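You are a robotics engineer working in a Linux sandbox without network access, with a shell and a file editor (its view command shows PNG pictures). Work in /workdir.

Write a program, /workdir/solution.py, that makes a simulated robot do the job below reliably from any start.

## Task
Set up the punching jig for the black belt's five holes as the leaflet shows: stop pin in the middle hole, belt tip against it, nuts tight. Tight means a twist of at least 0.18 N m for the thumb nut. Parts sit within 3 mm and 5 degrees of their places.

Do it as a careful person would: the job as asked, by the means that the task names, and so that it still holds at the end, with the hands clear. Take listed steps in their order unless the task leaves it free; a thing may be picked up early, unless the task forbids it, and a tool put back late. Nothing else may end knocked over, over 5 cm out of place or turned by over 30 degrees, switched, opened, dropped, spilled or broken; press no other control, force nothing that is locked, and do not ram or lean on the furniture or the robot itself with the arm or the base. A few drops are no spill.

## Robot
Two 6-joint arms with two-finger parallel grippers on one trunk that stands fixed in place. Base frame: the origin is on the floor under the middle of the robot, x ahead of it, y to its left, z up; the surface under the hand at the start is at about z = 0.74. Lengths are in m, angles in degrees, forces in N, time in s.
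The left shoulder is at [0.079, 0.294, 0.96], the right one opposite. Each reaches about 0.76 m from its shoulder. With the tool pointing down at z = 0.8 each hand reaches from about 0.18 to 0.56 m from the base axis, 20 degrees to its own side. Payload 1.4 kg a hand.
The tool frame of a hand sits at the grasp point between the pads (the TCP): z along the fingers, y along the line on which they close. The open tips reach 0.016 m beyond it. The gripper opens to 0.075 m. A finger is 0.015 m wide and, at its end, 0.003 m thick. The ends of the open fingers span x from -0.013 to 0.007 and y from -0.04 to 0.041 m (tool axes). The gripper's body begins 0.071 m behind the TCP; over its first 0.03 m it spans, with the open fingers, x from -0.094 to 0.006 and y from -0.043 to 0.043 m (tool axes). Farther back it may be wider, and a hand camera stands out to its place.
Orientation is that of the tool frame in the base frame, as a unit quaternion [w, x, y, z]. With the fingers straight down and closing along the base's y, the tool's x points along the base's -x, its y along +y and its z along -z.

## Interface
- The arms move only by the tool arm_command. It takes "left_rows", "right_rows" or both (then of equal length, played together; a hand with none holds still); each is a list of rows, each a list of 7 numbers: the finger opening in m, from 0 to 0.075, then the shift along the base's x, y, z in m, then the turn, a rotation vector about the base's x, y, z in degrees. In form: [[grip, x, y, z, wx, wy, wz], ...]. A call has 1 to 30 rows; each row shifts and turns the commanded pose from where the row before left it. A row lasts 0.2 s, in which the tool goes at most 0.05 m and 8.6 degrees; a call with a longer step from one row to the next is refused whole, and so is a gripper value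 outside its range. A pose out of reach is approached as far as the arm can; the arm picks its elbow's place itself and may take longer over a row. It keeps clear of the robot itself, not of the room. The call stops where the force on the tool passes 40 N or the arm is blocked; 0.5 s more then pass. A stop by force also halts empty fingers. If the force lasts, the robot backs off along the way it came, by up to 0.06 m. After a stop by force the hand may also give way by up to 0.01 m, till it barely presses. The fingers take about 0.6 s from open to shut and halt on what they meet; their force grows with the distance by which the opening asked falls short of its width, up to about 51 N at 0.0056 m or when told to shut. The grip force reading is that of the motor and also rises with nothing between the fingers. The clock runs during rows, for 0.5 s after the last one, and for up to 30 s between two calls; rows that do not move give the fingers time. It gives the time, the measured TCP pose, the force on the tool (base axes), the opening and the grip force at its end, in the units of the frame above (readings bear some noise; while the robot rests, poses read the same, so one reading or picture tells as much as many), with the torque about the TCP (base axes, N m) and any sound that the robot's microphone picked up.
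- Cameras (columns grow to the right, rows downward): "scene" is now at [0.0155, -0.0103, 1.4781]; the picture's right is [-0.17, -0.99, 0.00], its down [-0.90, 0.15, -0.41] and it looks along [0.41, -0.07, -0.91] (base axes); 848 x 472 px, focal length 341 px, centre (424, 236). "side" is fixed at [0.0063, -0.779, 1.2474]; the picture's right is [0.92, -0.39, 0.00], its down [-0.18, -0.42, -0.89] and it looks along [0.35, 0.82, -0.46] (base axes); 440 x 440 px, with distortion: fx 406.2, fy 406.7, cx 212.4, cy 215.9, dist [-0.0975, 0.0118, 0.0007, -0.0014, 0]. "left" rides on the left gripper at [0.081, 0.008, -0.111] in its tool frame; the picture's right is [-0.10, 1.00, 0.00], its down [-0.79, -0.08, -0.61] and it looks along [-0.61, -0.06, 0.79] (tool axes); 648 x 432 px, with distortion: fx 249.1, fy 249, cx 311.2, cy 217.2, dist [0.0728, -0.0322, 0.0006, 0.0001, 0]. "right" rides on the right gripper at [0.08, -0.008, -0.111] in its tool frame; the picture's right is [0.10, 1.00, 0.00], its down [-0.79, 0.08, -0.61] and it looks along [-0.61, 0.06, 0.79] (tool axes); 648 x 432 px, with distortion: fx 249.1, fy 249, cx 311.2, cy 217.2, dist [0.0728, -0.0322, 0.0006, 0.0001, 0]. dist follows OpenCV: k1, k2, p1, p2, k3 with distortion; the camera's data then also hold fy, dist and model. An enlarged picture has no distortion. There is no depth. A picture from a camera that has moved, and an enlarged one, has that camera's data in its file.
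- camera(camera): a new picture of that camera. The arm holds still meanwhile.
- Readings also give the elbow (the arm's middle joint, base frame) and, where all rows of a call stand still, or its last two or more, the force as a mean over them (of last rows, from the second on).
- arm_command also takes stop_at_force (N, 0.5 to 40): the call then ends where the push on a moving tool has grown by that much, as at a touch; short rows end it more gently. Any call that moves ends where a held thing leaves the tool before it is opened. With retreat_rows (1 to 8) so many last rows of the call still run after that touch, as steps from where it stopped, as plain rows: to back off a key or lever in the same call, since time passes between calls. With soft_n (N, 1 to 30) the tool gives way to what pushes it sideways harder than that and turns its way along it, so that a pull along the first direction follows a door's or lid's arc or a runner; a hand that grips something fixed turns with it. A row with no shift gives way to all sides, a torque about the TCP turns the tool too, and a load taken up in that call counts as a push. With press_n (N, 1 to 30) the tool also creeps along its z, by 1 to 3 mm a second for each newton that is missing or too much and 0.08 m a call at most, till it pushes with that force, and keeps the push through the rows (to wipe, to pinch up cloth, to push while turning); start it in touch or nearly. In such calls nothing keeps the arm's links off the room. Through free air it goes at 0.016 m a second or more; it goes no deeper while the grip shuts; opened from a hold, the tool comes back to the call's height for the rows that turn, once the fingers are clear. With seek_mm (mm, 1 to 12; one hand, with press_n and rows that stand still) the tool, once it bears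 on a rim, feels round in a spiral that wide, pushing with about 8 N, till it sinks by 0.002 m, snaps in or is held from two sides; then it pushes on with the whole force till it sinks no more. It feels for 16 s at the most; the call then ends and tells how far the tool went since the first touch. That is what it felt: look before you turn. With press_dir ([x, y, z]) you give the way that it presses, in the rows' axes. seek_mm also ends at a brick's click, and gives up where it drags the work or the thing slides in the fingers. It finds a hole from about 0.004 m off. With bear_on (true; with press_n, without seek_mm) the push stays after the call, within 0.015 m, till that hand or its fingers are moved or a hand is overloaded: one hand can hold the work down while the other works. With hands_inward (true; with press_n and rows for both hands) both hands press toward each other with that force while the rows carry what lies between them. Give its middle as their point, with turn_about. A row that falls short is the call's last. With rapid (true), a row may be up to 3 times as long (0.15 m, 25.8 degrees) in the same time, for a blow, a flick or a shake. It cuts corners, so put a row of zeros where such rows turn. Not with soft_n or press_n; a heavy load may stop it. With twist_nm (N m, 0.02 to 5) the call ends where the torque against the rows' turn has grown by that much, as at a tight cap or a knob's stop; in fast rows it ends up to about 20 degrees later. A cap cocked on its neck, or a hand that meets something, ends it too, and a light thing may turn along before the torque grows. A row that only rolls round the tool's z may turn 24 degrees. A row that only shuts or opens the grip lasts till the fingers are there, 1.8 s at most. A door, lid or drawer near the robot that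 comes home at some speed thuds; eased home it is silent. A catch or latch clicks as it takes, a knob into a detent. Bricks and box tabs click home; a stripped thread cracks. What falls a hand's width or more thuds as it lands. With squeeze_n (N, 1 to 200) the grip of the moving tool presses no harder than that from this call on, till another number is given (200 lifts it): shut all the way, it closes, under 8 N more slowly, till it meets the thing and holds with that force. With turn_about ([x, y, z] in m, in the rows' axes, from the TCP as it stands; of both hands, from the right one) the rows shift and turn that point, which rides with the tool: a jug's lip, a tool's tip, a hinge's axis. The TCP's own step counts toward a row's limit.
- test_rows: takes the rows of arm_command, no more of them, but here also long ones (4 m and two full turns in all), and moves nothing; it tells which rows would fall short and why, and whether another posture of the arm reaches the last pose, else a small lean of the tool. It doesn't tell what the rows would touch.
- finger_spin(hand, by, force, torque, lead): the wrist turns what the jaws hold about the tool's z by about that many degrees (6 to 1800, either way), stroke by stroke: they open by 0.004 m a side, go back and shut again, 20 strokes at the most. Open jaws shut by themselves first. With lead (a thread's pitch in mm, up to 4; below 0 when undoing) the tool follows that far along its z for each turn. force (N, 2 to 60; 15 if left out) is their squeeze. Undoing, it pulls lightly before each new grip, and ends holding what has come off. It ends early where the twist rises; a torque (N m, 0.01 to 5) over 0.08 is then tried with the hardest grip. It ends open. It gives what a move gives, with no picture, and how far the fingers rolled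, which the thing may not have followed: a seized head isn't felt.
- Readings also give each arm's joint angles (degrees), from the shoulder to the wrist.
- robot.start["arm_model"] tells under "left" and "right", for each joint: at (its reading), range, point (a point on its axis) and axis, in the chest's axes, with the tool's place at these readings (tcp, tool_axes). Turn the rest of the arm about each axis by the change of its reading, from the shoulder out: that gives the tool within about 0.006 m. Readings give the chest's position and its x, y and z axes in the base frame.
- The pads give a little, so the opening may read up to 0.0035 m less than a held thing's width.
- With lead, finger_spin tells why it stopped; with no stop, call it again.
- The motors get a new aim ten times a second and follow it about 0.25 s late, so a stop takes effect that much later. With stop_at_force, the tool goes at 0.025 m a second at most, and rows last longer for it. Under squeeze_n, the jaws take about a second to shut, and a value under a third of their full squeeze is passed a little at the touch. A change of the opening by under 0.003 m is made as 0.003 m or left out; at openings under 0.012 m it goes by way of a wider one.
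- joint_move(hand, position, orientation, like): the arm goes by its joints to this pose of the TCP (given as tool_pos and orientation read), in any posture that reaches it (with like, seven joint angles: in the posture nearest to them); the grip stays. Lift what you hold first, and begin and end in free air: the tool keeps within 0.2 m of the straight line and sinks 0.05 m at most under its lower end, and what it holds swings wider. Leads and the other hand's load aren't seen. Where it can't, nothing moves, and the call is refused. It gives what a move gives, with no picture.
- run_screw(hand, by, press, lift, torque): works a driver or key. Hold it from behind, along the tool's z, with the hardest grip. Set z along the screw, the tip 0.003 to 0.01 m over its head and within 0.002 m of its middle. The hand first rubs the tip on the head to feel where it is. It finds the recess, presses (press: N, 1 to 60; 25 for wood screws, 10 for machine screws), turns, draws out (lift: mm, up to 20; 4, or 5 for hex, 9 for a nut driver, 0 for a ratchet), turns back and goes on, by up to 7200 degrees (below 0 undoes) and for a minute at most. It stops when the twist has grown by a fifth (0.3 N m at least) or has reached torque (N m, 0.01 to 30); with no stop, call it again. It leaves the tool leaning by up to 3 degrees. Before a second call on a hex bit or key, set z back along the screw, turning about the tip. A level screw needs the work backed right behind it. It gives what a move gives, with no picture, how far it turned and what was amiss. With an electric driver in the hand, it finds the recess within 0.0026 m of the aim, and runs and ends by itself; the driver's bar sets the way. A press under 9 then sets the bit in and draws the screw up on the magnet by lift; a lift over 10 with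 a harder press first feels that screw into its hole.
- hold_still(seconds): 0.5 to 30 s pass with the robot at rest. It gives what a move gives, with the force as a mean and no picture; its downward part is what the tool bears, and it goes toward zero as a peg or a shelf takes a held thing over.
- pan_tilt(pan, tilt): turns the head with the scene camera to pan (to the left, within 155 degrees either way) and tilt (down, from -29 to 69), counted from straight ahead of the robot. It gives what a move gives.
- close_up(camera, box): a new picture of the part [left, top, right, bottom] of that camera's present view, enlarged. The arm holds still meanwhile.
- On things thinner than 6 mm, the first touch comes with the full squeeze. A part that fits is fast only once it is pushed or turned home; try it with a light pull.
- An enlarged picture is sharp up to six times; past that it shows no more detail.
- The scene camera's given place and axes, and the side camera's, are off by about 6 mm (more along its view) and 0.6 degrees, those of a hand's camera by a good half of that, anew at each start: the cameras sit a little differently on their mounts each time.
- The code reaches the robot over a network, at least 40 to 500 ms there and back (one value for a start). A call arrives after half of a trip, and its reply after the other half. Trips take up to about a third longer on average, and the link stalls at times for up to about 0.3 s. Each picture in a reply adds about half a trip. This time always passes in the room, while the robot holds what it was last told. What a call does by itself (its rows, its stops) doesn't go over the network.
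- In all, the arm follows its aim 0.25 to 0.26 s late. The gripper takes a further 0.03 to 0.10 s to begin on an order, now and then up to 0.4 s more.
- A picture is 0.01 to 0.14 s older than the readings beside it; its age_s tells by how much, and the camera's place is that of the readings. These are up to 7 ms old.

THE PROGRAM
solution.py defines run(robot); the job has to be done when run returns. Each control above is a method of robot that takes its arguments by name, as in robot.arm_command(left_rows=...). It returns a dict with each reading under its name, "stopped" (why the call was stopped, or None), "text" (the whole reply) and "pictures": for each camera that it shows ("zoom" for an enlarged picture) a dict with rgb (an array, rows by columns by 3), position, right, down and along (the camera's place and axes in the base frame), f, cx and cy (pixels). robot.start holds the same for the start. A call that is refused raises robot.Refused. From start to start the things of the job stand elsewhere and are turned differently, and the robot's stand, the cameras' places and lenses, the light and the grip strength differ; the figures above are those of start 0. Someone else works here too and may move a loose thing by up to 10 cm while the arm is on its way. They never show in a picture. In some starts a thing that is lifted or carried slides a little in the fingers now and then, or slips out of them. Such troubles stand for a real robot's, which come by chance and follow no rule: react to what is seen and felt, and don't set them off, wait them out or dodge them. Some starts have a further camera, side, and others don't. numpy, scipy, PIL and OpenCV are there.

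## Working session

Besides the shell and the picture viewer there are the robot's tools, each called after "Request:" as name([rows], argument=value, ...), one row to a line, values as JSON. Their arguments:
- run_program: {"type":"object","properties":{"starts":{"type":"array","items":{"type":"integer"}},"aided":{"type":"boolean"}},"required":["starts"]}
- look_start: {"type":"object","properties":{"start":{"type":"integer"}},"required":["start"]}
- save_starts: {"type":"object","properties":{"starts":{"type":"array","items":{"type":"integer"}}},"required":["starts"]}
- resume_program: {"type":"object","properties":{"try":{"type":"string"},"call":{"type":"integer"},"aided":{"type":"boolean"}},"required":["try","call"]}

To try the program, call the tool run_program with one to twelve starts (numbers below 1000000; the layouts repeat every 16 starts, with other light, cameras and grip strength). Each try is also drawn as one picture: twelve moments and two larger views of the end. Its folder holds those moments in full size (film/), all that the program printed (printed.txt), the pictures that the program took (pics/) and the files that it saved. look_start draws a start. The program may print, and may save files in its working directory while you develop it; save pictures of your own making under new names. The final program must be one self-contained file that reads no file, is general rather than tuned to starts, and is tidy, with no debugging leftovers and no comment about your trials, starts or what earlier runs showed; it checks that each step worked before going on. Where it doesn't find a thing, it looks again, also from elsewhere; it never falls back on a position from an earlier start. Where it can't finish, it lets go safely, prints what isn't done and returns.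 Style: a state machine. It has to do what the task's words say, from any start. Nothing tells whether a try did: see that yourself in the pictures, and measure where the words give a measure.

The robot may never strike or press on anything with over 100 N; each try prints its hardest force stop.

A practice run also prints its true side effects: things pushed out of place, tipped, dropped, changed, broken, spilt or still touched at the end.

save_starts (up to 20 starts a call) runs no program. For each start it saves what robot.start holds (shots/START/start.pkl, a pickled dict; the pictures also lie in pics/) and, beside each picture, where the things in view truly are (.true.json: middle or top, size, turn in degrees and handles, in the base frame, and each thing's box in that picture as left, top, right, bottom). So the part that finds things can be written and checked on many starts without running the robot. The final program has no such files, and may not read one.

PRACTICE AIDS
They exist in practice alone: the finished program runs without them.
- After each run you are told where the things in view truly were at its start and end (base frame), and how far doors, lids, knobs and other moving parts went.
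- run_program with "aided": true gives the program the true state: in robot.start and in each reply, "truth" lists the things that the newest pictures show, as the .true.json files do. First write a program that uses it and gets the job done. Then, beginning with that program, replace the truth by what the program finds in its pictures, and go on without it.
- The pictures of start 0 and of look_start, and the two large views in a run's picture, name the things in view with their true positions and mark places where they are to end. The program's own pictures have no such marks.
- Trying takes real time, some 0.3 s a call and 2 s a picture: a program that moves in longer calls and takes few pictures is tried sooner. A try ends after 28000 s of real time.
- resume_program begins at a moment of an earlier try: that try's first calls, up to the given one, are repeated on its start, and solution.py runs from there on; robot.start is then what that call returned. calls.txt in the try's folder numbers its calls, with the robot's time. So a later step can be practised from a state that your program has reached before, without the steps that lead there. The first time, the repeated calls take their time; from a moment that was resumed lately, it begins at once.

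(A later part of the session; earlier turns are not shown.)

```bash
cd /workdir && cat src/c_vision.py src/d_kin.py
```

```text
# ---------------------------------------------------------------- seeing

# Colours are compared as logarithms (brightness, red-green, yellow-blue), so that the step across
# an edge doesn't depend on the exposure or the colour cast.
TO_TONE = np.array([[1 / 3, 1 / 3, 1 / 3], [1, -1, 0], [0.5, 0.5, -1]], np.float32)

# material: its tone against the table's, and how much its brightness varies with the light
TONES = {
    "wood": (0.0, 0.0, 0.0, 0.15),
    "green": (-0.65, -0.50, -0.50, 0.25),
    "steel": (0.1, -0.10, -0.30, 0.45),
    "bevel": (-0.5, -0.10, -0.30, 0.45),
    "finger": (-1.2, -0.10, -0.35, 0.4),
    "rod": (-0.4, -0.03, -0.18, 0.45),
    "brass bore": (-1.0, 0.15, 0.5, 0.45),
    "hole": (-1.3, -0.15, -0.35, 0.5),
    "blue": (-0.15, -0.62, -0.88, 0.25),
    "red": (-0.7, 1.0, 0.38, 0.3),
    "red top": (-0.5, 0.7, 0.15, 0.4),
    "brass": (-0.4, 0.13, 0.66, 0.5),
    "black": (-0.9, -0.11, -0.34, 0.4),
    "walnut": (-0.7, 0.22, 0.17, 0.3),
    "hand": (-1.2, -0.10, -0.35, 0.4),
}
SHADE = 0.35
SEEN = 0.45  # the quality from which a fit is believed

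Fit = namedtuple("Fit", "pose cov quality count")
Edges = namedtuple("Edges", "view points directions step slack typed")


class View:
    """A picture and its camera, whose pose may be given in place of the one that came with it."""

    def __init__(self, picture, camera=None):
        self.rgb = np.asarray(picture["rgb"])
        self.size = np.array(self.rgb.shape[1::-1])
        self.f = np.array([picture["f"], picture.get("fy", picture["f"])], float)
        self.centre = np.array([picture["cx"], picture["cy"]], float) - 0.5
        self.dist = np.asarray(picture.get("dist", np.zeros(5)), float)
        self.camera = camera_pose(picture) if camera is None else camera
        self.tone = np.log(self.rgb.astype(np.float32) + 10) @ TO_TONE.T

    @property
    def eye(self):
        return self.camera[:3, 3]

    def project(self, points):
        local = (np.asarray(points) - self.eye) @ self.camera[:3, :3]
        xy = np.clip(local[..., :2] / np.maximum(local[..., 2:], 1e-3), -1.6, 1.6)
        k1, k2, p1, p2, _ = self.dist
        x, y, r2 = xy[..., 0], xy[..., 1], np.minimum((xy ** 2).sum(-1), 2.6)
        gain = 1 + k1 * r2 + k2 * r2 ** 2
        bent = np.stack([x * gain + 2 * p1 * x * y + p2 * (r2 + 2 * x * x),
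                         y * gain + 2 * p2 * x * y + p1 * (r2 + 2 * y * y)], -1)
        return bent * self.f + self.centre

    def inside(self, uv, margin=0):
        return np.all((uv >= margin) & (uv <= self.size - 1 - margin), axis=-1)

    def pixel(self, point):
        """The size in m of one pixel at that point."""
        return max((point - self.eye) @ self.camera[:3, 2], 0.03) / self.f[0]


def camera_pose(picture):
    axes = np.column_stack([picture["right"], picture["down"], picture["along"]])
    return pose(picture["position"], Rotation.from_matrix(axes).as_matrix())


def lookup(image, uv):
    flat = uv.reshape(-1, uv.shape[-2], 2).astype(np.float32)
    return cv2.remap(image, flat, None, cv2.INTER_LINEAR, borderMode=cv2.BORDER_REPLICATE).reshape(*uv.shape[:-1], -1)


def visible_edges(view, solids, T, others, most=2400):
    """Edge points of a body that the view should show, each with the change of tone across it."""
    eye = apply(inv(T), view.eye)
    found = [np.zeros((0, 7))]
    for solid in solids:
        middle = apply(T, solid.middle)
        pixel = view.pixel(middle)
        if view.inside(view.project(middle), -1.5 * solid.radius / pixel):
            points, directions = solid.edges(eye, max(3 * pixel, min(8 * pixel, solid.radius / 8)))
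            found.append(np.c_[points, directions, np.full(len(points), solid.sunk)])
    found = np.vstack(found)
    found = found[view.inside(view.project(apply(T, found[:, :3])), 6)]
    found = found[np.linspace(0, len(found) - 1, min(len(found), most)).astype(int)]
    points, directions = found[:, :3], found[:, 3:6]

    rays = apply(T, points) - view.eye
    distance, rays = norm(rays, axis=1) - found[:, 6], unit(rays)
    across = np.cross(rays, directions @ T[:3, :3].T)
    side = unit(across) * 2.0 / view.f[0]
    bodies = [(solids, T)] + list(others)
    depth = cast(view.eye, rays, bodies)[0]
    keep = np.flatnonzero((depth > distance - 0.4 * MM) & (norm(across, axis=1) > 0.3))
    (d0, m0, n0), (d1, m1, n1) = (cast(view.eye, unit(rays[keep] + s * side[keep]), bodies) for s in (-1, 1))
    typed = m0 != m1
    real = (typed | ((n0 * n1).sum(1) < 0.8)) & (m0 != "hand") & (m1 != "hand")
    real &= np.minimum(d0, d1) > distance[keep] - (3 * MM + 8 * distance[keep] / view.f[0]) / norm(across[keep], axis=1)
    t0, t1 = (np.array([TONES[name] for name in m]).reshape(-1, 4) for m in (m0, m1))
    step = t1[:, :3] - t0[:, :3]
    step[:, 0] += SHADE * (n1[:, 2] - n0[:, 2])
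    slack = np.hypot(t0[:, 3], t1[:, 3])
    return Edges(view, points[keep][real], directions[keep][real], step[real], slack[real], typed[real])


def edge_normals(edges, T):
    """Where the edge points fall in the picture, and the unit normals of the edges there."""
    world = apply(T, edges.points)
    uv = edges.view.project(world)
    along = unit(edges.view.project(world + 0.1 * MM * edges.directions @ T[:3, :3].T) - uv)
    return uv, np.c_[-along[:, 1], along[:, 0]]


def edge_match(edges, step):
    """0 to 1: how well measured steps of tone (edge, trial, 3) agree with the expected ones."""
    expected = edges.step[:, None, :]
    colour = norm(edges.step[:, 1:], axis=1)[:, None]
    off = step - 0.8 * expected
    misfit = (off[..., 0] / (edges.slack[:, None] + 0.3 * np.abs(expected[..., 0]))) ** 2
    misfit += (off[..., 1:] ** 2).sum(-1) / (0.12 + 0.35 * colour) ** 2
    strength = (step ** 2).sum(-1)
    return strength / (strength + 0.12 ** 2) * np.exp(-0.5 * misfit)


def best_shift(edges, T, reach):
    """The shift in the picture, up to reach pixels, under which the edges match best, and that match."""
    pick = np.linspace(0, len(edges.points) - 1, min(len(edges.points), 250)).astype(int)
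    edges = Edges(edges.view, *(a[pick] for a in edges[1:]))
    uv, normal = edge_normals(edges, T)
    stride = max(1.5, reach / 14)
    tone = cv2.GaussianBlur(edges.view.tone, (0, 0), 0.5 * stride)
    ticks = np.arange(-reach, reach + 1e-6, stride)
    shifts = np.array([s for s in itertools.product(ticks, ticks) if norm(s) <= reach])
    at, half = uv[:, None] + shifts, max(2.0, 1.1 * stride) * normal[:, None]
    match = edge_match(edges, lookup(tone, at + half) - lookup(tone, at - half)) * edges.view.inside(at)
    score = np.average(match, axis=0, weights=0.3 + edges.typed) * (1 - 0.1 * (norm(shifts, axis=1) / reach) ** 2)
    return shifts[score.argmax()], score.max(), stride


def edge_offsets(edges, T, reach):
    """For each edge point: how far along its normal the matching edge lies, and how well it matches."""
    uv, normal = edge_normals(edges, T)
    ticks = np.arange(-int(reach) - 4, int(reach) + 5)
    line = uv[:, None] + ticks[:, None] * normal[:, None]
    along = np.c_[normal[:, 1], -normal[:, 0]][:, None]
    profile = sum(lookup(edges.view.tone, line + k * along) for k in (-1.5, 0, 1.5)) / 3
    slope = norm(profile[:, 4:-2] - profile[:, 2:-4], axis=-1)
    before, here, after = slope[:, :-2], slope[:, 1:-1], slope[:, 2:]
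    match = edge_match(edges, (profile[:, 7:-1] + profile[:, 6:-2] - profile[:, 2:-6] - profile[:, 1:-7]) / 2)
    match = match * ((here >= before) & (here > after) & edges.view.inside(line[:, 4:-4], 2))
    ticks = ticks[4:-4]
    rank = match * np.sqrt(here / (here.max(1, keepdims=True) + 1e-6)) * np.exp(-0.5 * (ticks / (0.8 * reach)) ** 2)
    row, best = np.arange(len(uv)), rank.argmax(1)
    a, b, c = before[row, best], here[row, best], after[row, best]
    fraction = np.clip(0.5 * (a - c) / np.minimum(a - 2 * b + c, -1e-6), -0.5, 0.5)
    return ticks[best] + fraction, match[row, best]


def edge_jacobian(edges, T):
    """Pixels that each edge point moves along its normal for a step of the body."""
    uv, normal = edge_normals(edges, T)
    moved = [edges.view.project(apply(T @ nudge(1e-5 * e), edges.points)) for e in np.eye(6)]
    return np.stack([((m - uv) * normal).sum(1) for m in moved], 1) / 1e-5


def agreement(normals, agrees, weights):
    """0 to 1: how well the edges agree, as a whole and in the direction in which they do so least."""
    shown, matched = (normals.T @ (normals * w[:, None]) + np.eye(3) for w in (weights, weights * agrees))
    return np.sqrt(np.average(agrees, weights=weights) * np.linalg.eigvals(inv(shown) @ matched).real.min())


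def fit(views, solids, T0, cov, others=()):
    """Fit a body's edges to the views, from the pose T0 with that covariance (in the body's frame)."""
    def gather(T):
        found = (visible_edges(view, solids, T, others) for view in views)
        return [edges for edges in found if len(edges.points) > 8]

    T, sets = T0, gather(T0)
    if not sets:
        return Fit(T0, cov, 0.0, 0)
    main = max(sets, key=lambda edges: len(edges.points))
    middle = main.points.mean(0)
    J = np.stack([main.view.project(apply(T0 @ nudge(1e-5 * e), middle)) - main.view.project(apply(T0, middle))
                  for e in np.eye(6)], 1) / 1e-5
    reach = 2.5 * np.sqrt(np.linalg.eigvalsh(J @ cov @ J.T).max())
    remaining = cov
    if reach > 6:
        offset, _, stride = best_shift(main, T0, min(reach, 120))
        gain = cov @ J.T @ inv(J @ cov @ J.T + np.eye(2) * stride ** 2 / 4)
        T, remaining = T0 @ nudge(gain @ offset), cov - gain @ J @ cov
        sets = gather(T)
    doubt = max([np.sqrt(np.einsum("ij,jk,ik->i", j, remaining, j)).mean()
                 for j in (edge_jacobian(edges, T) for edges in sets)], default=0)
    reaches = [r for r in (20, 14, 10, 7, 5) if r < 4 * doubt + 4] + [4, 3, 3]
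    prior = inv(cov + 1e-12 * np.eye(6))
    information = prior
    for k, reach in enumerate(reaches):
        if k in (2, len(reaches) - 2):
            sets = gather(T)
        if not sets:
            return Fit(T0, cov, 0.0, 0)
        offset, match = np.hstack([edge_offsets(edges, T, reach) for edges in sets])
        J = np.vstack([edge_jacobian(edges, T) for edges in sets])
        typed = np.hstack([edges.typed for edges in sets])
        strength = match * (0.4 + 0.6 * typed) * min(1, 12 / np.sqrt(len(J)))
        drift, step = step_of(inv(T0) @ T), np.zeros(6)
        for scale in (0.6 * reach, 0.4 * reach, 0.3 * reach, 0.25 * reach):
            weight = strength / (1 + ((offset - J @ step) / scale) ** 2) ** 2 / max(1, reach / 4) ** 2
            information = prior + J.T @ (J * weight[:, None])
            step = np.linalg.solve(information, J.T @ (weight * offset) - prior @ drift)
        T = T @ nudge(step)
    agrees = np.minimum(match / 0.35, 1) * np.exp(-0.5 * ((offset - J @ step) / 1.5) ** 2)
    return Fit(T, inv(information), agreement(unit(J[:, :3]), agrees, 0.2 + typed), len(J))


# ---------------------------------------------------------------- searching

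def table_tone(view):
    spots = np.array([(x, y, TABLE) for x in np.arange(0.25, 0.66, 0.01) for y in np.arange(-0.6, 0.6, 0.01)])
    uv = view.project(spots)
    uv = uv[view.inside(uv)]
    tones = lookup(view.tone, uv[None])[0] if len(uv) > 30 else view.tone.reshape(-1, 3)
    return np.median(tones[tones[:, 2] >= np.percentile(tones[:, 2], 35)], axis=0)


def likeness(view, material):
    """For each pixel, from 0 to 1: that it shows the material and not the table."""
    tone = cv2.GaussianBlur(view.tone, (0, 0), 0.8) - table_tone(view)

    def chance(name):
        *mean, slack = TONES[name]
        off = (tone - np.float32(mean)) / np.float32([slack + 0.1, *[0.08 + 0.2 * norm(mean[1:])] * 2])
        return np.exp(-0.5 * (off ** 2).sum(-1))

    own = chance(material)
    return own / (own + chance("wood") + 0.05)


def change(view, earlier):
    """For each pixel, from 0 to 1: that it shows something else than in the earlier view."""
    step = cv2.GaussianBlur(view.tone - earlier.tone, (0, 0), 0.8)
    step = ((step - np.median(step, axis=(0, 1))) ** 2 @ np.float32([1, 3, 3])) ** 2
    return step / (step + 0.25 ** 4)


def silhouette(view, solids, T, corner, size):
    """The mask of a body in the part of the picture that begins at the corner."""
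    mask = np.zeros(size[::-1], np.uint8)
    for solid in solids:
        uv = (view.project(apply(T, solid.corners)) - corner) * 8
        cv2.fillConvexPoly(mask, cv2.convexHull(uv.astype(np.int32)), 1, shift=3)
    return mask


def on_table(view, uv, height):
    """The point of the table over which that pixel's ray passes at that height."""
    ray = view.camera[:3, :3] @ np.r_[(uv - view.centre) / view.f, 1]
    return view.eye + ray * (TABLE + height - view.eye[2]) / min(ray[2], -0.05) - UP * height


def match_outline(view, like, solids, T, patch):
    """Slide the body's outline over a patch of the likeness; the best score and the pose there."""
    uv = view.project(apply(T, np.vstack([solid.corners for solid in solids])))
    rim = max(2, int(4 * MM / view.pixel(T[:3, 3])))
    corner = np.floor(uv.min(0)).astype(int) - rim
    size = np.ceil(uv.max(0)).astype(int) + rim + 1 - corner
    inner = silhouette(view, solids, T, corner, size)
    ring = cv2.dilate(inner, np.ones((2 * rim + 1,) * 2, np.uint8)) - inner
    template = (inner / max(inner.sum(), 1) - ring / max(ring.sum(), 1)).astype(np.float32)
    (left, top), extent = patch[:2] - size // 2, patch[2:] + size
    area = cv2.warpAffine(like, np.float32([[1, 0, -left], [0, 1, -top]]), tuple(int(v) for v in extent))
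    _, score, _, place = cv2.minMaxLoc(cv2.matchTemplate(area, template, cv2.TM_CCORR))
    middle = view.project(T[:3, 3]) + (left, top) + place - corner
    return score, pose(on_table(view, middle, T[2, 3] - TABLE) + UP * (T[2, 3] - TABLE), T[:3, :3])


def search(view, like, kind, solids, known):
    """Rough poses, with scores, at which the outline of the solids covers a patch of the likeness."""
    blobs = cv2.morphologyEx((like > 0.5).astype(np.uint8), cv2.MORPH_CLOSE, np.ones((3, 3), np.uint8))
    _, _, patches, middles = cv2.connectedComponentsWithStats(blobs)
    found = []
    for patch, uv in zip(patches[1:], middles[1:]):
        if patch[4] < 20:
            continue
        ray = unit(on_table(view, uv, 0) - view.eye)
        ground = max((view.eye + ray * cast(view.eye, ray[None], known)[0])[2] - TABLE, 0)
        for rest in (raised(rest, ground) for rest in kind.rests):
            spot = on_table(view, uv, rest[2, 3])
            if not (0.1 < spot[0] < 0.8 and abs(spot[1]) < 0.75 and ground < 0.07):
                continue
            if not 0.15 < patch[4] / max(silhouette(view, solids, pose(spot) @ rest, np.zeros(2), view.size).sum(), 1) < 6:
                continue
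            yaws = (np.arange(0, 360, 15) if abs(rest[2, 2]) < 0.5 else [0]) if kind.round \
                else np.arange(0, 360 / len(kind.turns), 5)
            tried = [match_outline(view, like, solids, pose(spot) @ turn("z", yaw) @ rest, patch[:4]) for yaw in yaws]
            scores = np.array([score for score, _ in tried])
            peaks = (scores >= np.roll(scores, 1)) & (scores >= np.roll(scores, -1)) & (scores > 0.8 * scores.max())
            found += [tried[k] for k in np.flatnonzero(peaks) if scores[k] > 0.2]
    return found


def search_colour(view, kind, known):
    """Where the view shows the kind's colour, outside the known bodies."""
    like = likeness(view, kind.colour)
    for solids, T in known:
        like *= 1 - silhouette(view, solids, T, np.zeros(2), view.size)
    return search(view, like, kind, [solid for solid in kind.solids if solid.material == kind.colour], [])


def world_spread(T, mm, degrees):
    """The covariance, in the body's frame, of doubts given along the base's axes."""
    A = carry_step(pose(rot=T[:3, :3].T))
    return A @ spread(np.asarray(mm), np.asarray(degrees)) @ A.T


# ---------------------------------------------------------------- the arms' geometry

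SHOULDER_Z = 0.96
SHOULDER_OUT = 0.02
UPPER_ARM = 0.264
FOREARM = np.array([0.245, 0.0, 0.06])
WRIST_DROP = 0.074
WRIST_TO_TCP = np.array([-0.044, 0.0, -0.1663])
DOWN = np.diag([-1.0, 1.0, -1.0, 1.0])
# swing, shoulder, elbow, wrist pitch, wrist lean, roll
JOINT_LOW = np.array([-110.0, -40.0, 20.0, -86.0, -86.0, -117.0])
JOINT_HIGH = np.array([110.0, 116.0, 160.0, 87.0, 86.0, 117.0])
JOINT_AXES = (2, 1, 1, 1, 0, 2)


def arm_base(side):
    return np.array([0.06, 0.3 if side == "left" else -0.3, SHOULDER_Z])


def arm_frames(side, q):
    """The frame after each joint, and the tool's."""
    links = (arm_base(side), (SHOULDER_OUT, 0, 0), (0, 0, UPPER_ARM), FOREARM, (0, 0, -WRIST_DROP), (0, 0, 0))
    frames, T = [], np.eye(4)
    for link, axis, angle in zip(links, JOINT_AXES, q - np.array([0, 0, 90, 90, 0, 0])):
        T = T @ pose(link, rotation(np.eye(3)[axis] * angle * DEG))
        frames.append(T)
    return frames + [T @ pose(WRIST_TO_TCP) @ DOWN]


def joints_for(side, T):
    """The joint angles for a tool pose; beyond reach, the elbow's angle lies under its range."""
    rot = T[:3, :3] @ DOWN[:3, :3]
    wrist = T[:3, 3] - rot @ WRIST_TO_TCP - arm_base(side)
    swing = np.arctan2(wrist[1], wrist[0])
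    rot = rotation((0, 0, -swing)) @ rot
    pitch = np.arctan2(rot[0, 2], rot[2, 2])
    lean, roll = -np.arcsin(np.clip(rot[1, 2], -1, 1)), np.arctan2(rot[1, 0], rot[1, 1])
    out = np.hypot(wrist[0], wrist[1]) - SHOULDER_OUT + WRIST_DROP * np.sin(pitch)
    up = wrist[2] + WRIST_DROP * np.cos(pitch)
    fore = norm(FOREARM)
    cosine = (out ** 2 + up ** 2 - UPPER_ARM ** 2 - fore ** 2) / (2 * UPPER_ARM * fore)
    bend = np.arccos(np.clip(cosine, -1, 1))
    shoulder = np.arctan2(out, up) - np.arctan2(fore * np.sin(bend), UPPER_ARM + fore * np.cos(bend))
    elbow = bend + np.arctan2(FOREARM[2], FOREARM[0]) - 2 * max(cosine - 1, 0)
    return np.array([swing, shoulder, elbow, np.pi + pitch - shoulder - elbow, lean, roll]) / DEG


def joint_margin(q):
    """Degrees that the nearest joint keeps from the end of its range; at a nearly straight elbow they count less."""
    return min((q - JOINT_LOW).min(), (JOINT_HIGH - q).min(), (q[2] - JOINT_LOW[2]) ** 2 / 50)


def sweep(side, A, B, count):
    """Tool poses from A to B round the arm's base, with the wrist turning within its range."""
    def coordinates(T):
        q, p = joints_for(side, T), T[:3, 3] - arm_base(side)
        return np.array([np.arctan2(p[1], p[0]) / DEG, np.hypot(p[0], p[1]), T[2, 3],
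                         q[0], q[1] + q[2] + q[3] - 180, q[4], q[5]])

    poses = []
    for bearing, out, z, swing, pitch, lean, roll in np.linspace(coordinates(A), coordinates(B), count + 1)[1:]:
        p = arm_base(side) + out * np.array([np.cos(bearing * DEG), np.sin(bearing * DEG), 0])
        poses.append(shift(p[0], p[1], z) @ turn("z", swing) @ turn("y", pitch) @ turn("x", lean)
                     @ turn("z", roll) @ DOWN)
    return poses


def levers(side, q):
    """The lever in m by which the hand's weight turns each joint."""
    frames = arm_frames(side, q)
    weight = apply(frames[-1], (-0.044, 0, -0.11))
    arms = [(weight - T[:3, 3], T[:3, axis]) for T, axis in zip(frames, JOINT_AXES)]
    return np.array([r[0] * a[1] - r[1] * a[0] for r, a in arms])
```

```bash
cd /workdir && cat src/e_arm.py src/f_bench.py
```

```text
# ---------------------------------------------------------------- the robot

class Trouble(Exception):
    """A step did not go as planned."""


class Link:
    """Passes calls on to the robot and keeps its newest readings."""

    def __init__(self, robot):
        self.robot, self.readings = robot, robot.start

    def call(self, control, **arguments):
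        try:
            reply = getattr(self.robot, control)(**arguments)
        except self.robot.Refused as refusal:
            raise Trouble(f"{control} was refused: {refusal}")
        if "left_tool_pos" in reply:
            self.readings = reply
        return reply

    def close_up(self, camera, whole, points, most=6.0):
        """An enlarged picture that holds the points; whole is the camera's full view."""
        uv = np.clip(whole.project(points), 0, whole.size)
        low, high = uv.min(0) - 6, uv.max(0) + 6
        size = whole.size * np.clip(((high - low) / whole.size).max(), 1 / most, 0.98)
        corner = np.clip((low + high - size) / 2, 0, whole.size - size)
        area = [int(v) for v in (*corner, *(corner + size))]
        return self.call("close_up", camera=camera, box=area)["pictures"]["zoom"]


# What makes the true hand and its camera differ from the readings: the joints' zeros, their sag for
# each metre of lever, the camera's seat, the arm's stand, and play that changes as the arm moves.
ZEROS, SAG, SEAT, STAND, PLAY = (slice(6 * k, 6 * k + 6) for k in range(5))
STEP_UNITS = np.repeat([MM, DEG], 3)
ERROR_MEAN = np.r_[np.zeros(6), 0, 0.8, 1.5, 4, 10, 0, np.zeros(18)]
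ERROR_SPREAD = np.r_[1, 1, 1, 2.5, 2.5, 3, 0, 1, 2, 3, 4, 0, 3, 3, 3, 0.2, 0.2, 0.2,
                     10, 10, 2.5, 0.05, 0.05, 0.5, 0.7, 0.7, 0.6, 0.13, 0.13, 0.15]
BENCH_MIDDLE = shift(0.45, 0, TABLE)
ROW_LENGTH, ROW_TURN, ROWS_PER_CALL = 0.03, 7.0, 30


def camera_seat(side):
    s = 1 if side == "left" else -1
    axes = np.array([[-0.1 * s, 1, 0], [-0.79, -0.078 * s, -0.612], [-0.61, -0.061 * s, 0.79]]).T
    return pose((0.0805, 0.008 * s, -0.111), Rotation.from_matrix(axes).as_matrix()) @ turn("y", -0.13)


def row_between(A, B):
    return np.r_[B[:3, 3] - A[:3, 3], rotation_vector(B[:3, :3] @ A[:3, :3].T) / DEG]


class Arm:
    """One arm, moved in true poses; a Kalman filter learns its errors from what its camera sees."""

    def __init__(self, link, side):
        self.link, self.side = link, side
        self.error, self.cov = ERROR_MEAN.copy(), np.diag(ERROR_SPREAD ** 2)
        self.whole = View(link.robot.start["pictures"][side])
        self.nominal_seat = camera_seat(side)
        self.grip = FULL_OPENING
        self.failures = []  # tool poses at which a step went wrong

    def read(self, name):
        return np.asarray(self.link.readings[f"{self.side}_{name}"], float)

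    @property
    def reading(self):
        return pose(self.read("tool_pos"), Rotation.from_quat(np.roll(self.read("orientation"), -1)).as_matrix())

    @property
    def opening(self):
        return float(self.read("grip_width"))

    @property
    def tool(self):
        return self.tool_by(self.error)

    @property
    def camera(self):
        return self.tool @ self.seat_by(self.error)

    def seat_by(self, error):
        return self.nominal_seat @ nudge(error[SEAT] * STEP_UNITS)

    def stand_by(self, error):
        return BENCH_MIDDLE @ nudge(error[STAND] * STEP_UNITS) @ inv(BENCH_MIDDLE)

    def pose_at(self, q, error):
        q = q + error[ZEROS] + error[SAG] * levers(self.side, q)
        return self.stand_by(error) @ arm_frames(self.side, q)[-1] @ nudge(error[PLAY] * STEP_UNITS)

    def tool_by(self, error):
        return self.pose_at(joints_for(self.side, self.reading), error)

    def joints_at(self, T):
        """The joint readings at which the tool truly has that pose."""
        error = self.error
        q = joints_for(self.side, inv(self.stand_by(error)) @ T @ inv(nudge(error[PLAY] * STEP_UNITS)))
        return q - error[ZEROS] - error[SAG] * levers(self.side, q - error[ZEROS])

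    def reading_at(self, T):
        q = np.clip(self.joints_at(T), JOINT_LOW, JOINT_HIGH)
        return arm_frames(self.side, q)[-1] @ inv(self.pose_at(q, self.error)) @ T

    def margin(self, T):
        return joint_margin(joints_for(self.side, inv(self.stand_by(self.error)) @ T) - self.error[ZEROS])

    def within_reach(self, T, margin=2):
        """The pose, or the one near it that the joints allow."""
        if self.margin(T) > margin:
            return T
        q = np.clip(self.joints_at(T), JOINT_LOW + margin + (0, 0, 8, 0, 0, 0), JOINT_HIGH - margin)
        return self.pose_at(q, self.error)

    def allows(self, T):
        """Whether the robot, which keeps at a distance from itself, would let the tool come down to that pose."""
        T = shift(-4 * MM) @ T
        path = sweep(self.side, self.tool, self.within_reach(shift(0.05, 0, 0.18) @ T), 5) + [raised(T, 0.03), T]
        readings = [self.reading] + [self.reading_at(T) for T in path]
        rows = [[0.04, *row_between(A, B).tolist()] for A, B in zip(readings, readings[1:])]
        short = re.search(r"fall short: row ([\d, ]+)", self.link.call("test_rows", **{f"{self.side}_rows": rows})["text"])
        return not short or max(map(int, re.findall(r"\d+", short[1]))) < len(rows) - 1

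    # -- seeing

    def look(self, points, most=6.0):
        self.whole.camera = self.camera
        return View(self.link.close_up(self.side, self.whole, points, most), self.whole.camera)

    def learn(self, views, solids, placed, others=()):
        """Fit something whose pose is known; placed(error) is that pose in the camera's frame."""
        known = placed(self.error)
        H = np.stack([step_of(inv(known) @ placed(self.error + 0.01 * e)) for e in np.eye(len(self.error))], 1) / 0.01
        expected = H @ self.cov @ H.T + spread(0.12, 0.03)
        T = self.camera @ known
        found = fit(views, solids, T, expected, others)
        if found.quality > SEEN:
            gain = self.cov @ H.T @ inv(expected)
            self.error = self.error + gain @ step_of(inv(T) @ found.pose)
            self.cov = self.cov - gain @ (expected - found.cov) @ gain.T
            for view in views:
                view.camera = self.camera
        return found.quality > SEEN

    def learn_from(self, views, solids, T, others=()):
        return self.learn(views, solids, lambda error: inv(self.tool_by(error) @ self.seat_by(error)) @ T, others)

    def learn_seat(self):
        fingers = finger_solids(self.opening, "finger")
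        view = self.look(apply(self.tool, [(0, s * 0.05, z) for s in SIGNS for z in (0.03, -0.025)]))
        return self.learn([view], fingers, lambda error: inv(self.seat_by(error)))

    def loosen(self, share):
        """Forget that share of what is known of the play."""
        keep = np.ones(len(self.error))
        keep[PLAY] = np.sqrt(1 - share)
        self.error = self.error * keep
        self.cov = self.cov * np.outer(keep, keep) + np.diag((1 - keep ** 2) * ERROR_SPREAD ** 2)

    # -- moving

    def send(self, rows, **options):
        """Run rows of (shift, turn); the reason is returned if the robot stops them."""
        before = self.reading
        rows = [[float(v) for v in (self.grip, *row)] for row in rows]
        stopped = None
        while rows and not stopped:
            stopped = self.link.call("arm_command", **{f"{self.side}_rows": rows[:ROWS_PER_CALL]}, **options)["stopped"]
            rows = rows[ROWS_PER_CALL:]
        distance, angle = gap(before, self.reading)
        self.loosen(1 - np.exp(-0.04 - distance / 0.08 - angle / 25))
        return stopped

    def drive(self, path, length=ROW_LENGTH, **options):
        """Shift the arm's aim as from the path's first pose through the others."""
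        rows, readings = [], [self.reading_at(T) for T in path]
        for A, B in zip(readings, readings[1:]):
            distance, angle = gap(A, B)
            count = int(max(distance / length, angle / ROW_TURN)) + 1
            rows += [row_between(A, B) / count] * count
        return self.send(rows + [np.zeros(6)], **options)

    def move(self, path, length=ROW_LENGTH):
        """Go through free air along the poses."""
        stopped = self.drive([self.tool] + path, length)
        if stopped:
            raise Trouble(f"the {self.side} arm was stopped: {stopped}")

    def glide(self, T, length=ROW_LENGTH):
        A = self.tool
        distance, angle = gap(A, T)
        count = int(max(distance / length, angle / ROW_TURN) * 1.05) + 1
        self.move([blend(A, T, (k + 1) / count) for k in range(count)], length)

    def settle(self, T, within=0.7 * MM, length=ROW_LENGTH):
        """Go straight to the pose and correct by the readings till the tool rests there."""
        for _ in range(4):
            distance, angle = norm((T - self.tool)[:3, 3] * (1, 1, 0.5)), gap(self.tool, T)[1]
            if distance < within and angle < within / MM * 0.7:
                break
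            self.glide(T if distance > 2 * MM or angle > 2 else blend(self.tool, T, 0.7), length)

    def step(self, T):
        """Shift the aim as far as the pose is from the tool; how far the tool fell short of that is returned."""
        self.move([T])
        return (T - self.tool)[:3, 3]

    def lower(self, T, rim=0.0, floor=0.0):
        """Go down toward the pose in short steps till the tool bears on something or is at `floor` over it.

        The tool is steered till it is at `rim` over the pose. Its height over the pose is returned.
        """
        forces, lags = [self.read("ft_force")[2]], [0.0]
        while (height := self.tool[2, 3] - T[2, 3]) > floor + 0.6 * MM:
            clear = min(abs(height - rim + MM) - 2 * MM, height - 2 * MM if floor < 0 else height - floor)
            aim = blend(self.tool, raised(T, height), 0.4 * (height > rim))
            lags.append(lags[-1] - self.step(raised(aim, -np.clip(clear, 1.5 * MM, 5 * MM)))[2])
            forces.append(self.read("ft_force")[2])
            lag, push = lags[-1] - max(min(lags[-8:]), 0), forces[-1] - np.median(forces[:-1])
            if lag > 6.5 * MM or (lag > 2.2 * MM and push > 4):
                height = self.tool[2, 3] - T[2, 3]
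                self.step(raised(self.tool, lag - MM))
                break
        return height

    def seek(self):
        """Feel round for the hole, pressing lightly."""
        self.send([np.zeros(6)] * 2, press_n=6, seek_mm=3, press_dir=[0, 0, -1])

    def set_grip(self, opening, **options):
        self.grip = float(np.clip(opening, 0, FULL_OPENING))
        return self.send([np.zeros(6)] * 2, **options)

    def parking_pose(self):
        s = 1 if self.side == "left" else -1
        return shift(0.14, 0.55 * s, 0.98) @ turn("z", 60 * s) @ DOWN


def swing(side, A, B):
    """The sweep from A to B in steps of one row."""
    for count in itertools.count(1):
        path = sweep(side, A, B, count)
        steps = np.array([gap(a, b) for a, b in zip([A] + path, path)])
        if np.all(steps < (0.95 * ROW_LENGTH, 0.95 * ROW_TURN)):
            return path


# ---------------------------------------------------------------- the bench

class Thing:
    """A part of the job. seat: its place in the jig's frame. pose: where it was last seen, if anywhere."""

    def __init__(self, kind, x, y, z):
        self.kind, self.seat = kind, shift(x * MM, y * MM, z * MM)
        self.pose = self.last_pose = None
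        self.placed = False
        self.twist = 0.0
        self.tries = 0

    @property
    def done(self):
        return self.placed and (self.kind is not NUT or self.twist >= TIGHT_ENOUGH)

    @property
    def body(self):
        return self.kind.solids, self.pose


def things_in_order():
    guide_top = BLOCK_TOP + 28
    belt_top = BED_TOP + 3.4
    return [Thing(PAD, 0, 0, PLATE_TOP + 5),
            Thing(PIN, STOP_X, 0, BED_TOP + 5),
            Thing(BELT, STOP_X + 8 + 126, 0, BED_TOP + 30),
            Thing(GUIDE, 0, 0, guide_top - 14),
            *(Thing(NUT, x, y, guide_top + 7) for x, y in STUDS),
            *(Thing(PUNCH, HOLE_PITCH * k, 0, belt_top + 36) for k in range(-2, 3)),
            Thing(BAR, 0, 0, belt_top + 72 + 2)]


class Relief:
    """The height of all that stands on the table, on a grid of 1 mm."""

    CORNER, SHAPE = np.array([-0.1, -0.9]), (1000, 1800)
    TIGHT, ROOMY = 1, 6

    def __init__(self, clutter, bodies):
        self.height = cv2.resize(clutter, self.SHAPE[::-1], interpolation=cv2.INTER_NEAREST)
        for solids, T in bodies:
            for solid in solids:
                if not solid.flat:
                    self.add(solid.moved(T))
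        self.widened = {side: cv2.dilate(self.height, cv2.getStructuringElement(cv2.MORPH_ELLIPSE, (2 * side + 1,) * 2))
                        for side in (self.TIGHT, self.ROOMY)}

    def cells(self, points):
        return np.clip(((points[:, :2] - self.CORNER) / MM + 0.5).astype(int), 0, np.array(self.SHAPE) - 1).T

    def add(self, solid):
        i, j = self.cells(solid.corners)
        area = np.s_[i.min():i.max() + 1, j.min():j.max() + 1]
        x, y = np.mgrid[area] * MM + self.CORNER[:, None, None]
        top, bottom = np.full(x.shape, 9.0), np.zeros(x.shape)
        for a, b, c, d in solid.planes:
            z = -(a * x + b * y + d) / (c if abs(c) > 1e-6 else 1e-6)
            top, bottom = (top, np.maximum(bottom, z)) if c < -1e-6 else (np.minimum(top, z), bottom)
        self.height[area] = np.maximum(self.height[area], np.where(top >= bottom, top, 0))

    def room(self, points, side):
        """How far the points could sink before one came within `side` mm of something."""
        return (points[:, 2] - self.widened[side][tuple(self.cells(points))]).min()


def clutter_in(view, known):
    """Heights, on a grid of 4 mm, of whatever the view shows beside the table and the known bodies."""
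    tone = cv2.GaussianBlur(view.tone, (0, 0), 0.7) - table_tone(view)
    other = ((np.abs(tone[..., 1]) > 0.1) | (np.abs(tone[..., 2]) > 0.16)).astype(np.uint8)
    for solids, T in known:
        other &= 1 - cv2.dilate(silhouette(view, solids, T, np.zeros(2), view.size), np.ones((7, 7), np.uint8))
    other = cv2.morphologyEx(other, cv2.MORPH_OPEN, np.ones((3, 3), np.uint8))
    other = cv2.morphologyEx(other, cv2.MORPH_CLOSE, np.ones((7, 7), np.uint8))
    x, y = (np.indices(np.array(Relief.SHAPE) // 4) + 0.5) * 4 * MM + Relief.CORNER[:, None, None]
    height = np.zeros(x.shape, np.float32)
    alive = np.flatnonzero((x > 0.21) & ((np.abs(y) < 0.55) | (x > 0.36)))
    for z in np.arange(0.005, 0.3, 0.01):
        uv = np.clip(view.project(np.c_[x.flat[alive], y.flat[alive], np.full(len(alive), TABLE + z)]), 0, view.size - 1)
        alive = alive[other[uv[:, 1].round().astype(int), uv[:, 0].round().astype(int)] > 0]
        height.flat[alive] = z
    return TABLE + np.where(height > 0.08, height, 0.02 * (height > 0)).astype(np.float32)


def at_rest(kind, T):
    """The pose made level if it is nearly one in which the thing rests; a round thing gets a level y."""
    for rest in kind.rests:
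        across = np.cross(T[:3, 2], UP)
        if kind.round and norm(across) > 0.2:
            T = pose(T[:3, 3], np.c_[np.cross(-unit(across), T[:3, 2]), -unit(across), T[:3, 2]])
        level = pose(T[:3, 3]) @ turn("z", heading(T @ inv(rest))) @ pose(rot=rest[:3, :3])
        if gap(level, T)[1] < 4:
            return level
    return T


class Bench:
    """Where everything is, as the scene camera shows it."""

    def __init__(self, link):
        self.link = link
        self.things = things_in_order()
        self.jig = None
        self.furniture = {}
        self.whole, self.tiles, self.clutter = None, [], None
        self.earlier = []  # the tiles from when nothing was missing
        self.mistakes = []  # (kind, pose) of what turned out to be something else

    def goal(self, thing):
        """Where the thing belongs; the punches and the bar go by where the guide has come to sit."""
        guide = next(other for other in self.things if other.kind is GUIDE)
        if thing.kind in (PUNCH, BAR) and guide.placed:
            return guide.pose @ inv(guide.seat) @ thing.seat
        return self.jig @ thing.seat

    def assembly(self, but=None):
        """The jig with what has been put on it, in the jig's frame."""
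        return JIG.solids + [solid.moved(inv(self.jig) @ thing.pose) for thing in self.things
                             if thing.placed and thing is not but for solid in thing.kind.solids]

    def loose_bodies(self, but=None):
        return [(kind.solids, T) for kind, T in self.furniture.items()] + [(TRUNK, np.eye(4))] + [
            thing.body for thing in self.things if thing.pose is not None and not thing.placed and thing is not but]

    def bodies(self, but=None):
        return self.loose_bodies(but) + ([] if self.jig is None else [(self.assembly(but), self.jig)])

    def relief(self, but=None):
        return Relief(self.clutter, self.bodies(but))

    def look(self, points, most=5.0):
        return View(self.link.close_up("scene", self.whole, points, most), self.whole.camera)

    def take_pictures(self):
        self.whole = View(self.link.call("camera", camera="scene")["pictures"]["scene"], self.whole and self.whole.camera)
        self.tiles = [self.look([(x, y + side, TABLE) for x in (0.13, 0.72) for side in (-0.2, 0.2)])
                      for y in (0.27, -0.3)]

    def best_fit(self, kind, guesses, look, mm=(3, 3, 1.5), degrees=(0.5, 0.5, 4)):
        """The pose of the guess that fits best in an enlarged picture, or None."""
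        known = self.bodies()
        best, best_worth, view = None, 0.36, None
        for score, T in sorted(guesses, key=lambda guess: -guess[0])[:12]:
            if score < best_worth:
                break
            if sum(other is kind and gap(T, mistaken)[0] < 0.015 for other, mistaken in self.mistakes) > 1:
                continue
            corners = apply(T, kind.skin)
            if view is None or not view.inside(view.project(corners), 12).all():
                view = look(np.vstack([corners + 0.012, corners - 0.012]))
            found = fit([view], kind.solids, T, world_spread(T, mm, degrees), known)
            if score * found.quality > best_worth:
                best, best_worth = found.pose, score * found.quality
        return best

    def find(self, kind, views, look, **doubts):
        """The pose of a thing of that kind that isn't known yet, by its colour, or None."""
        guesses = [guess for view in views for guess in search_colour(view, kind, self.bodies())]
        return self.best_fit(kind, guesses, look, **doubts)

    def find_anew(self, kind):
        """The pose of a thing of that kind where the pictures have changed, or None."""
        guesses = [guess for tile, earlier in zip(self.tiles, self.earlier)
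                   for guess in search(tile, change(tile, earlier), kind, kind.solids, self.bodies())]
        return self.best_fit(kind, guesses, self.look, (3, 3, 3), (4, 4, 5))

    def find_jig(self):
        """The jig lies flat on the table, which also tells how the camera is off."""
        self.whole, self.jig, self.furniture, self.earlier = None, None, {}, []
        self.take_pictures()
        seen = self.find(JIG, self.tiles, self.look, mm=(3, 3, 8))
        if seen is None:
            raise Trouble("the jig is not to be seen")
        self.jig = shift(*seen[:2, 3], TABLE) @ turn("z", heading(seen))
        for view in [self.whole] + self.tiles:
            view.camera = self.jig @ inv(seen) @ view.camera

    def find_furniture(self):
        for kind in (RACK, HOLDER):
            seen = self.find(kind, self.tiles, self.look)
            if seen is not None:
                self.furniture[kind] = at_rest(kind, seen)
        if RACK not in self.furniture:
            raise Trouble("the rack is not to be seen")
        holes = [self.furniture[RACK] @ shift(RACK_PITCH * k * MM, 0, 42 * MM) for k in range(-2, 3)]
        holes.sort(key=lambda T: gap(T, self.jig)[0])
        for thing, T in zip((thing for thing in self.things if thing.kind is PUNCH), holes):
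            thing.pose = T

    def still_there(self, thing):
        """Whether the pictures show the thing where it was, or can't show that place."""
        tile = min(self.tiles, key=lambda tile: norm(tile.project(thing.pose[:3, 3]) - tile.centre))
        found = fit([tile], thing.kind.solids, thing.pose, world_spread(thing.pose, (2, 2, 1), (0.3, 0.3, 1)),
                    self.bodies(thing))
        return found.quality > SEEN or found.count < 25

    def survey(self):
        """Bring the places of the loose things up to date."""
        self.take_pictures()
        loose = [thing for thing in self.things if not thing.placed]
        for thing in loose:
            if thing.pose is not None and thing.kind is not PUNCH and not self.still_there(thing):
                thing.pose = None
        lost = False
        for thing in loose:
            if thing.pose is None:
                seen = None
                if thing.last_pose is not None:
                    seen = self.best_fit(thing.kind, [(0.7, thing.last_pose), (0.7, self.goal(thing))], self.look)
                    seen = self.find_anew(thing.kind) if seen is None else seen
                seen = self.find(thing.kind, self.tiles, self.look) if seen is None else seen
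                thing.pose = None if seen is None else at_rest(thing.kind, seen)
                lost |= seen is None and thing.last_pose is not None
        self.earlier = self.earlier if lost else self.tiles
        self.clutter = clutter_in(self.whole, self.bodies())
```

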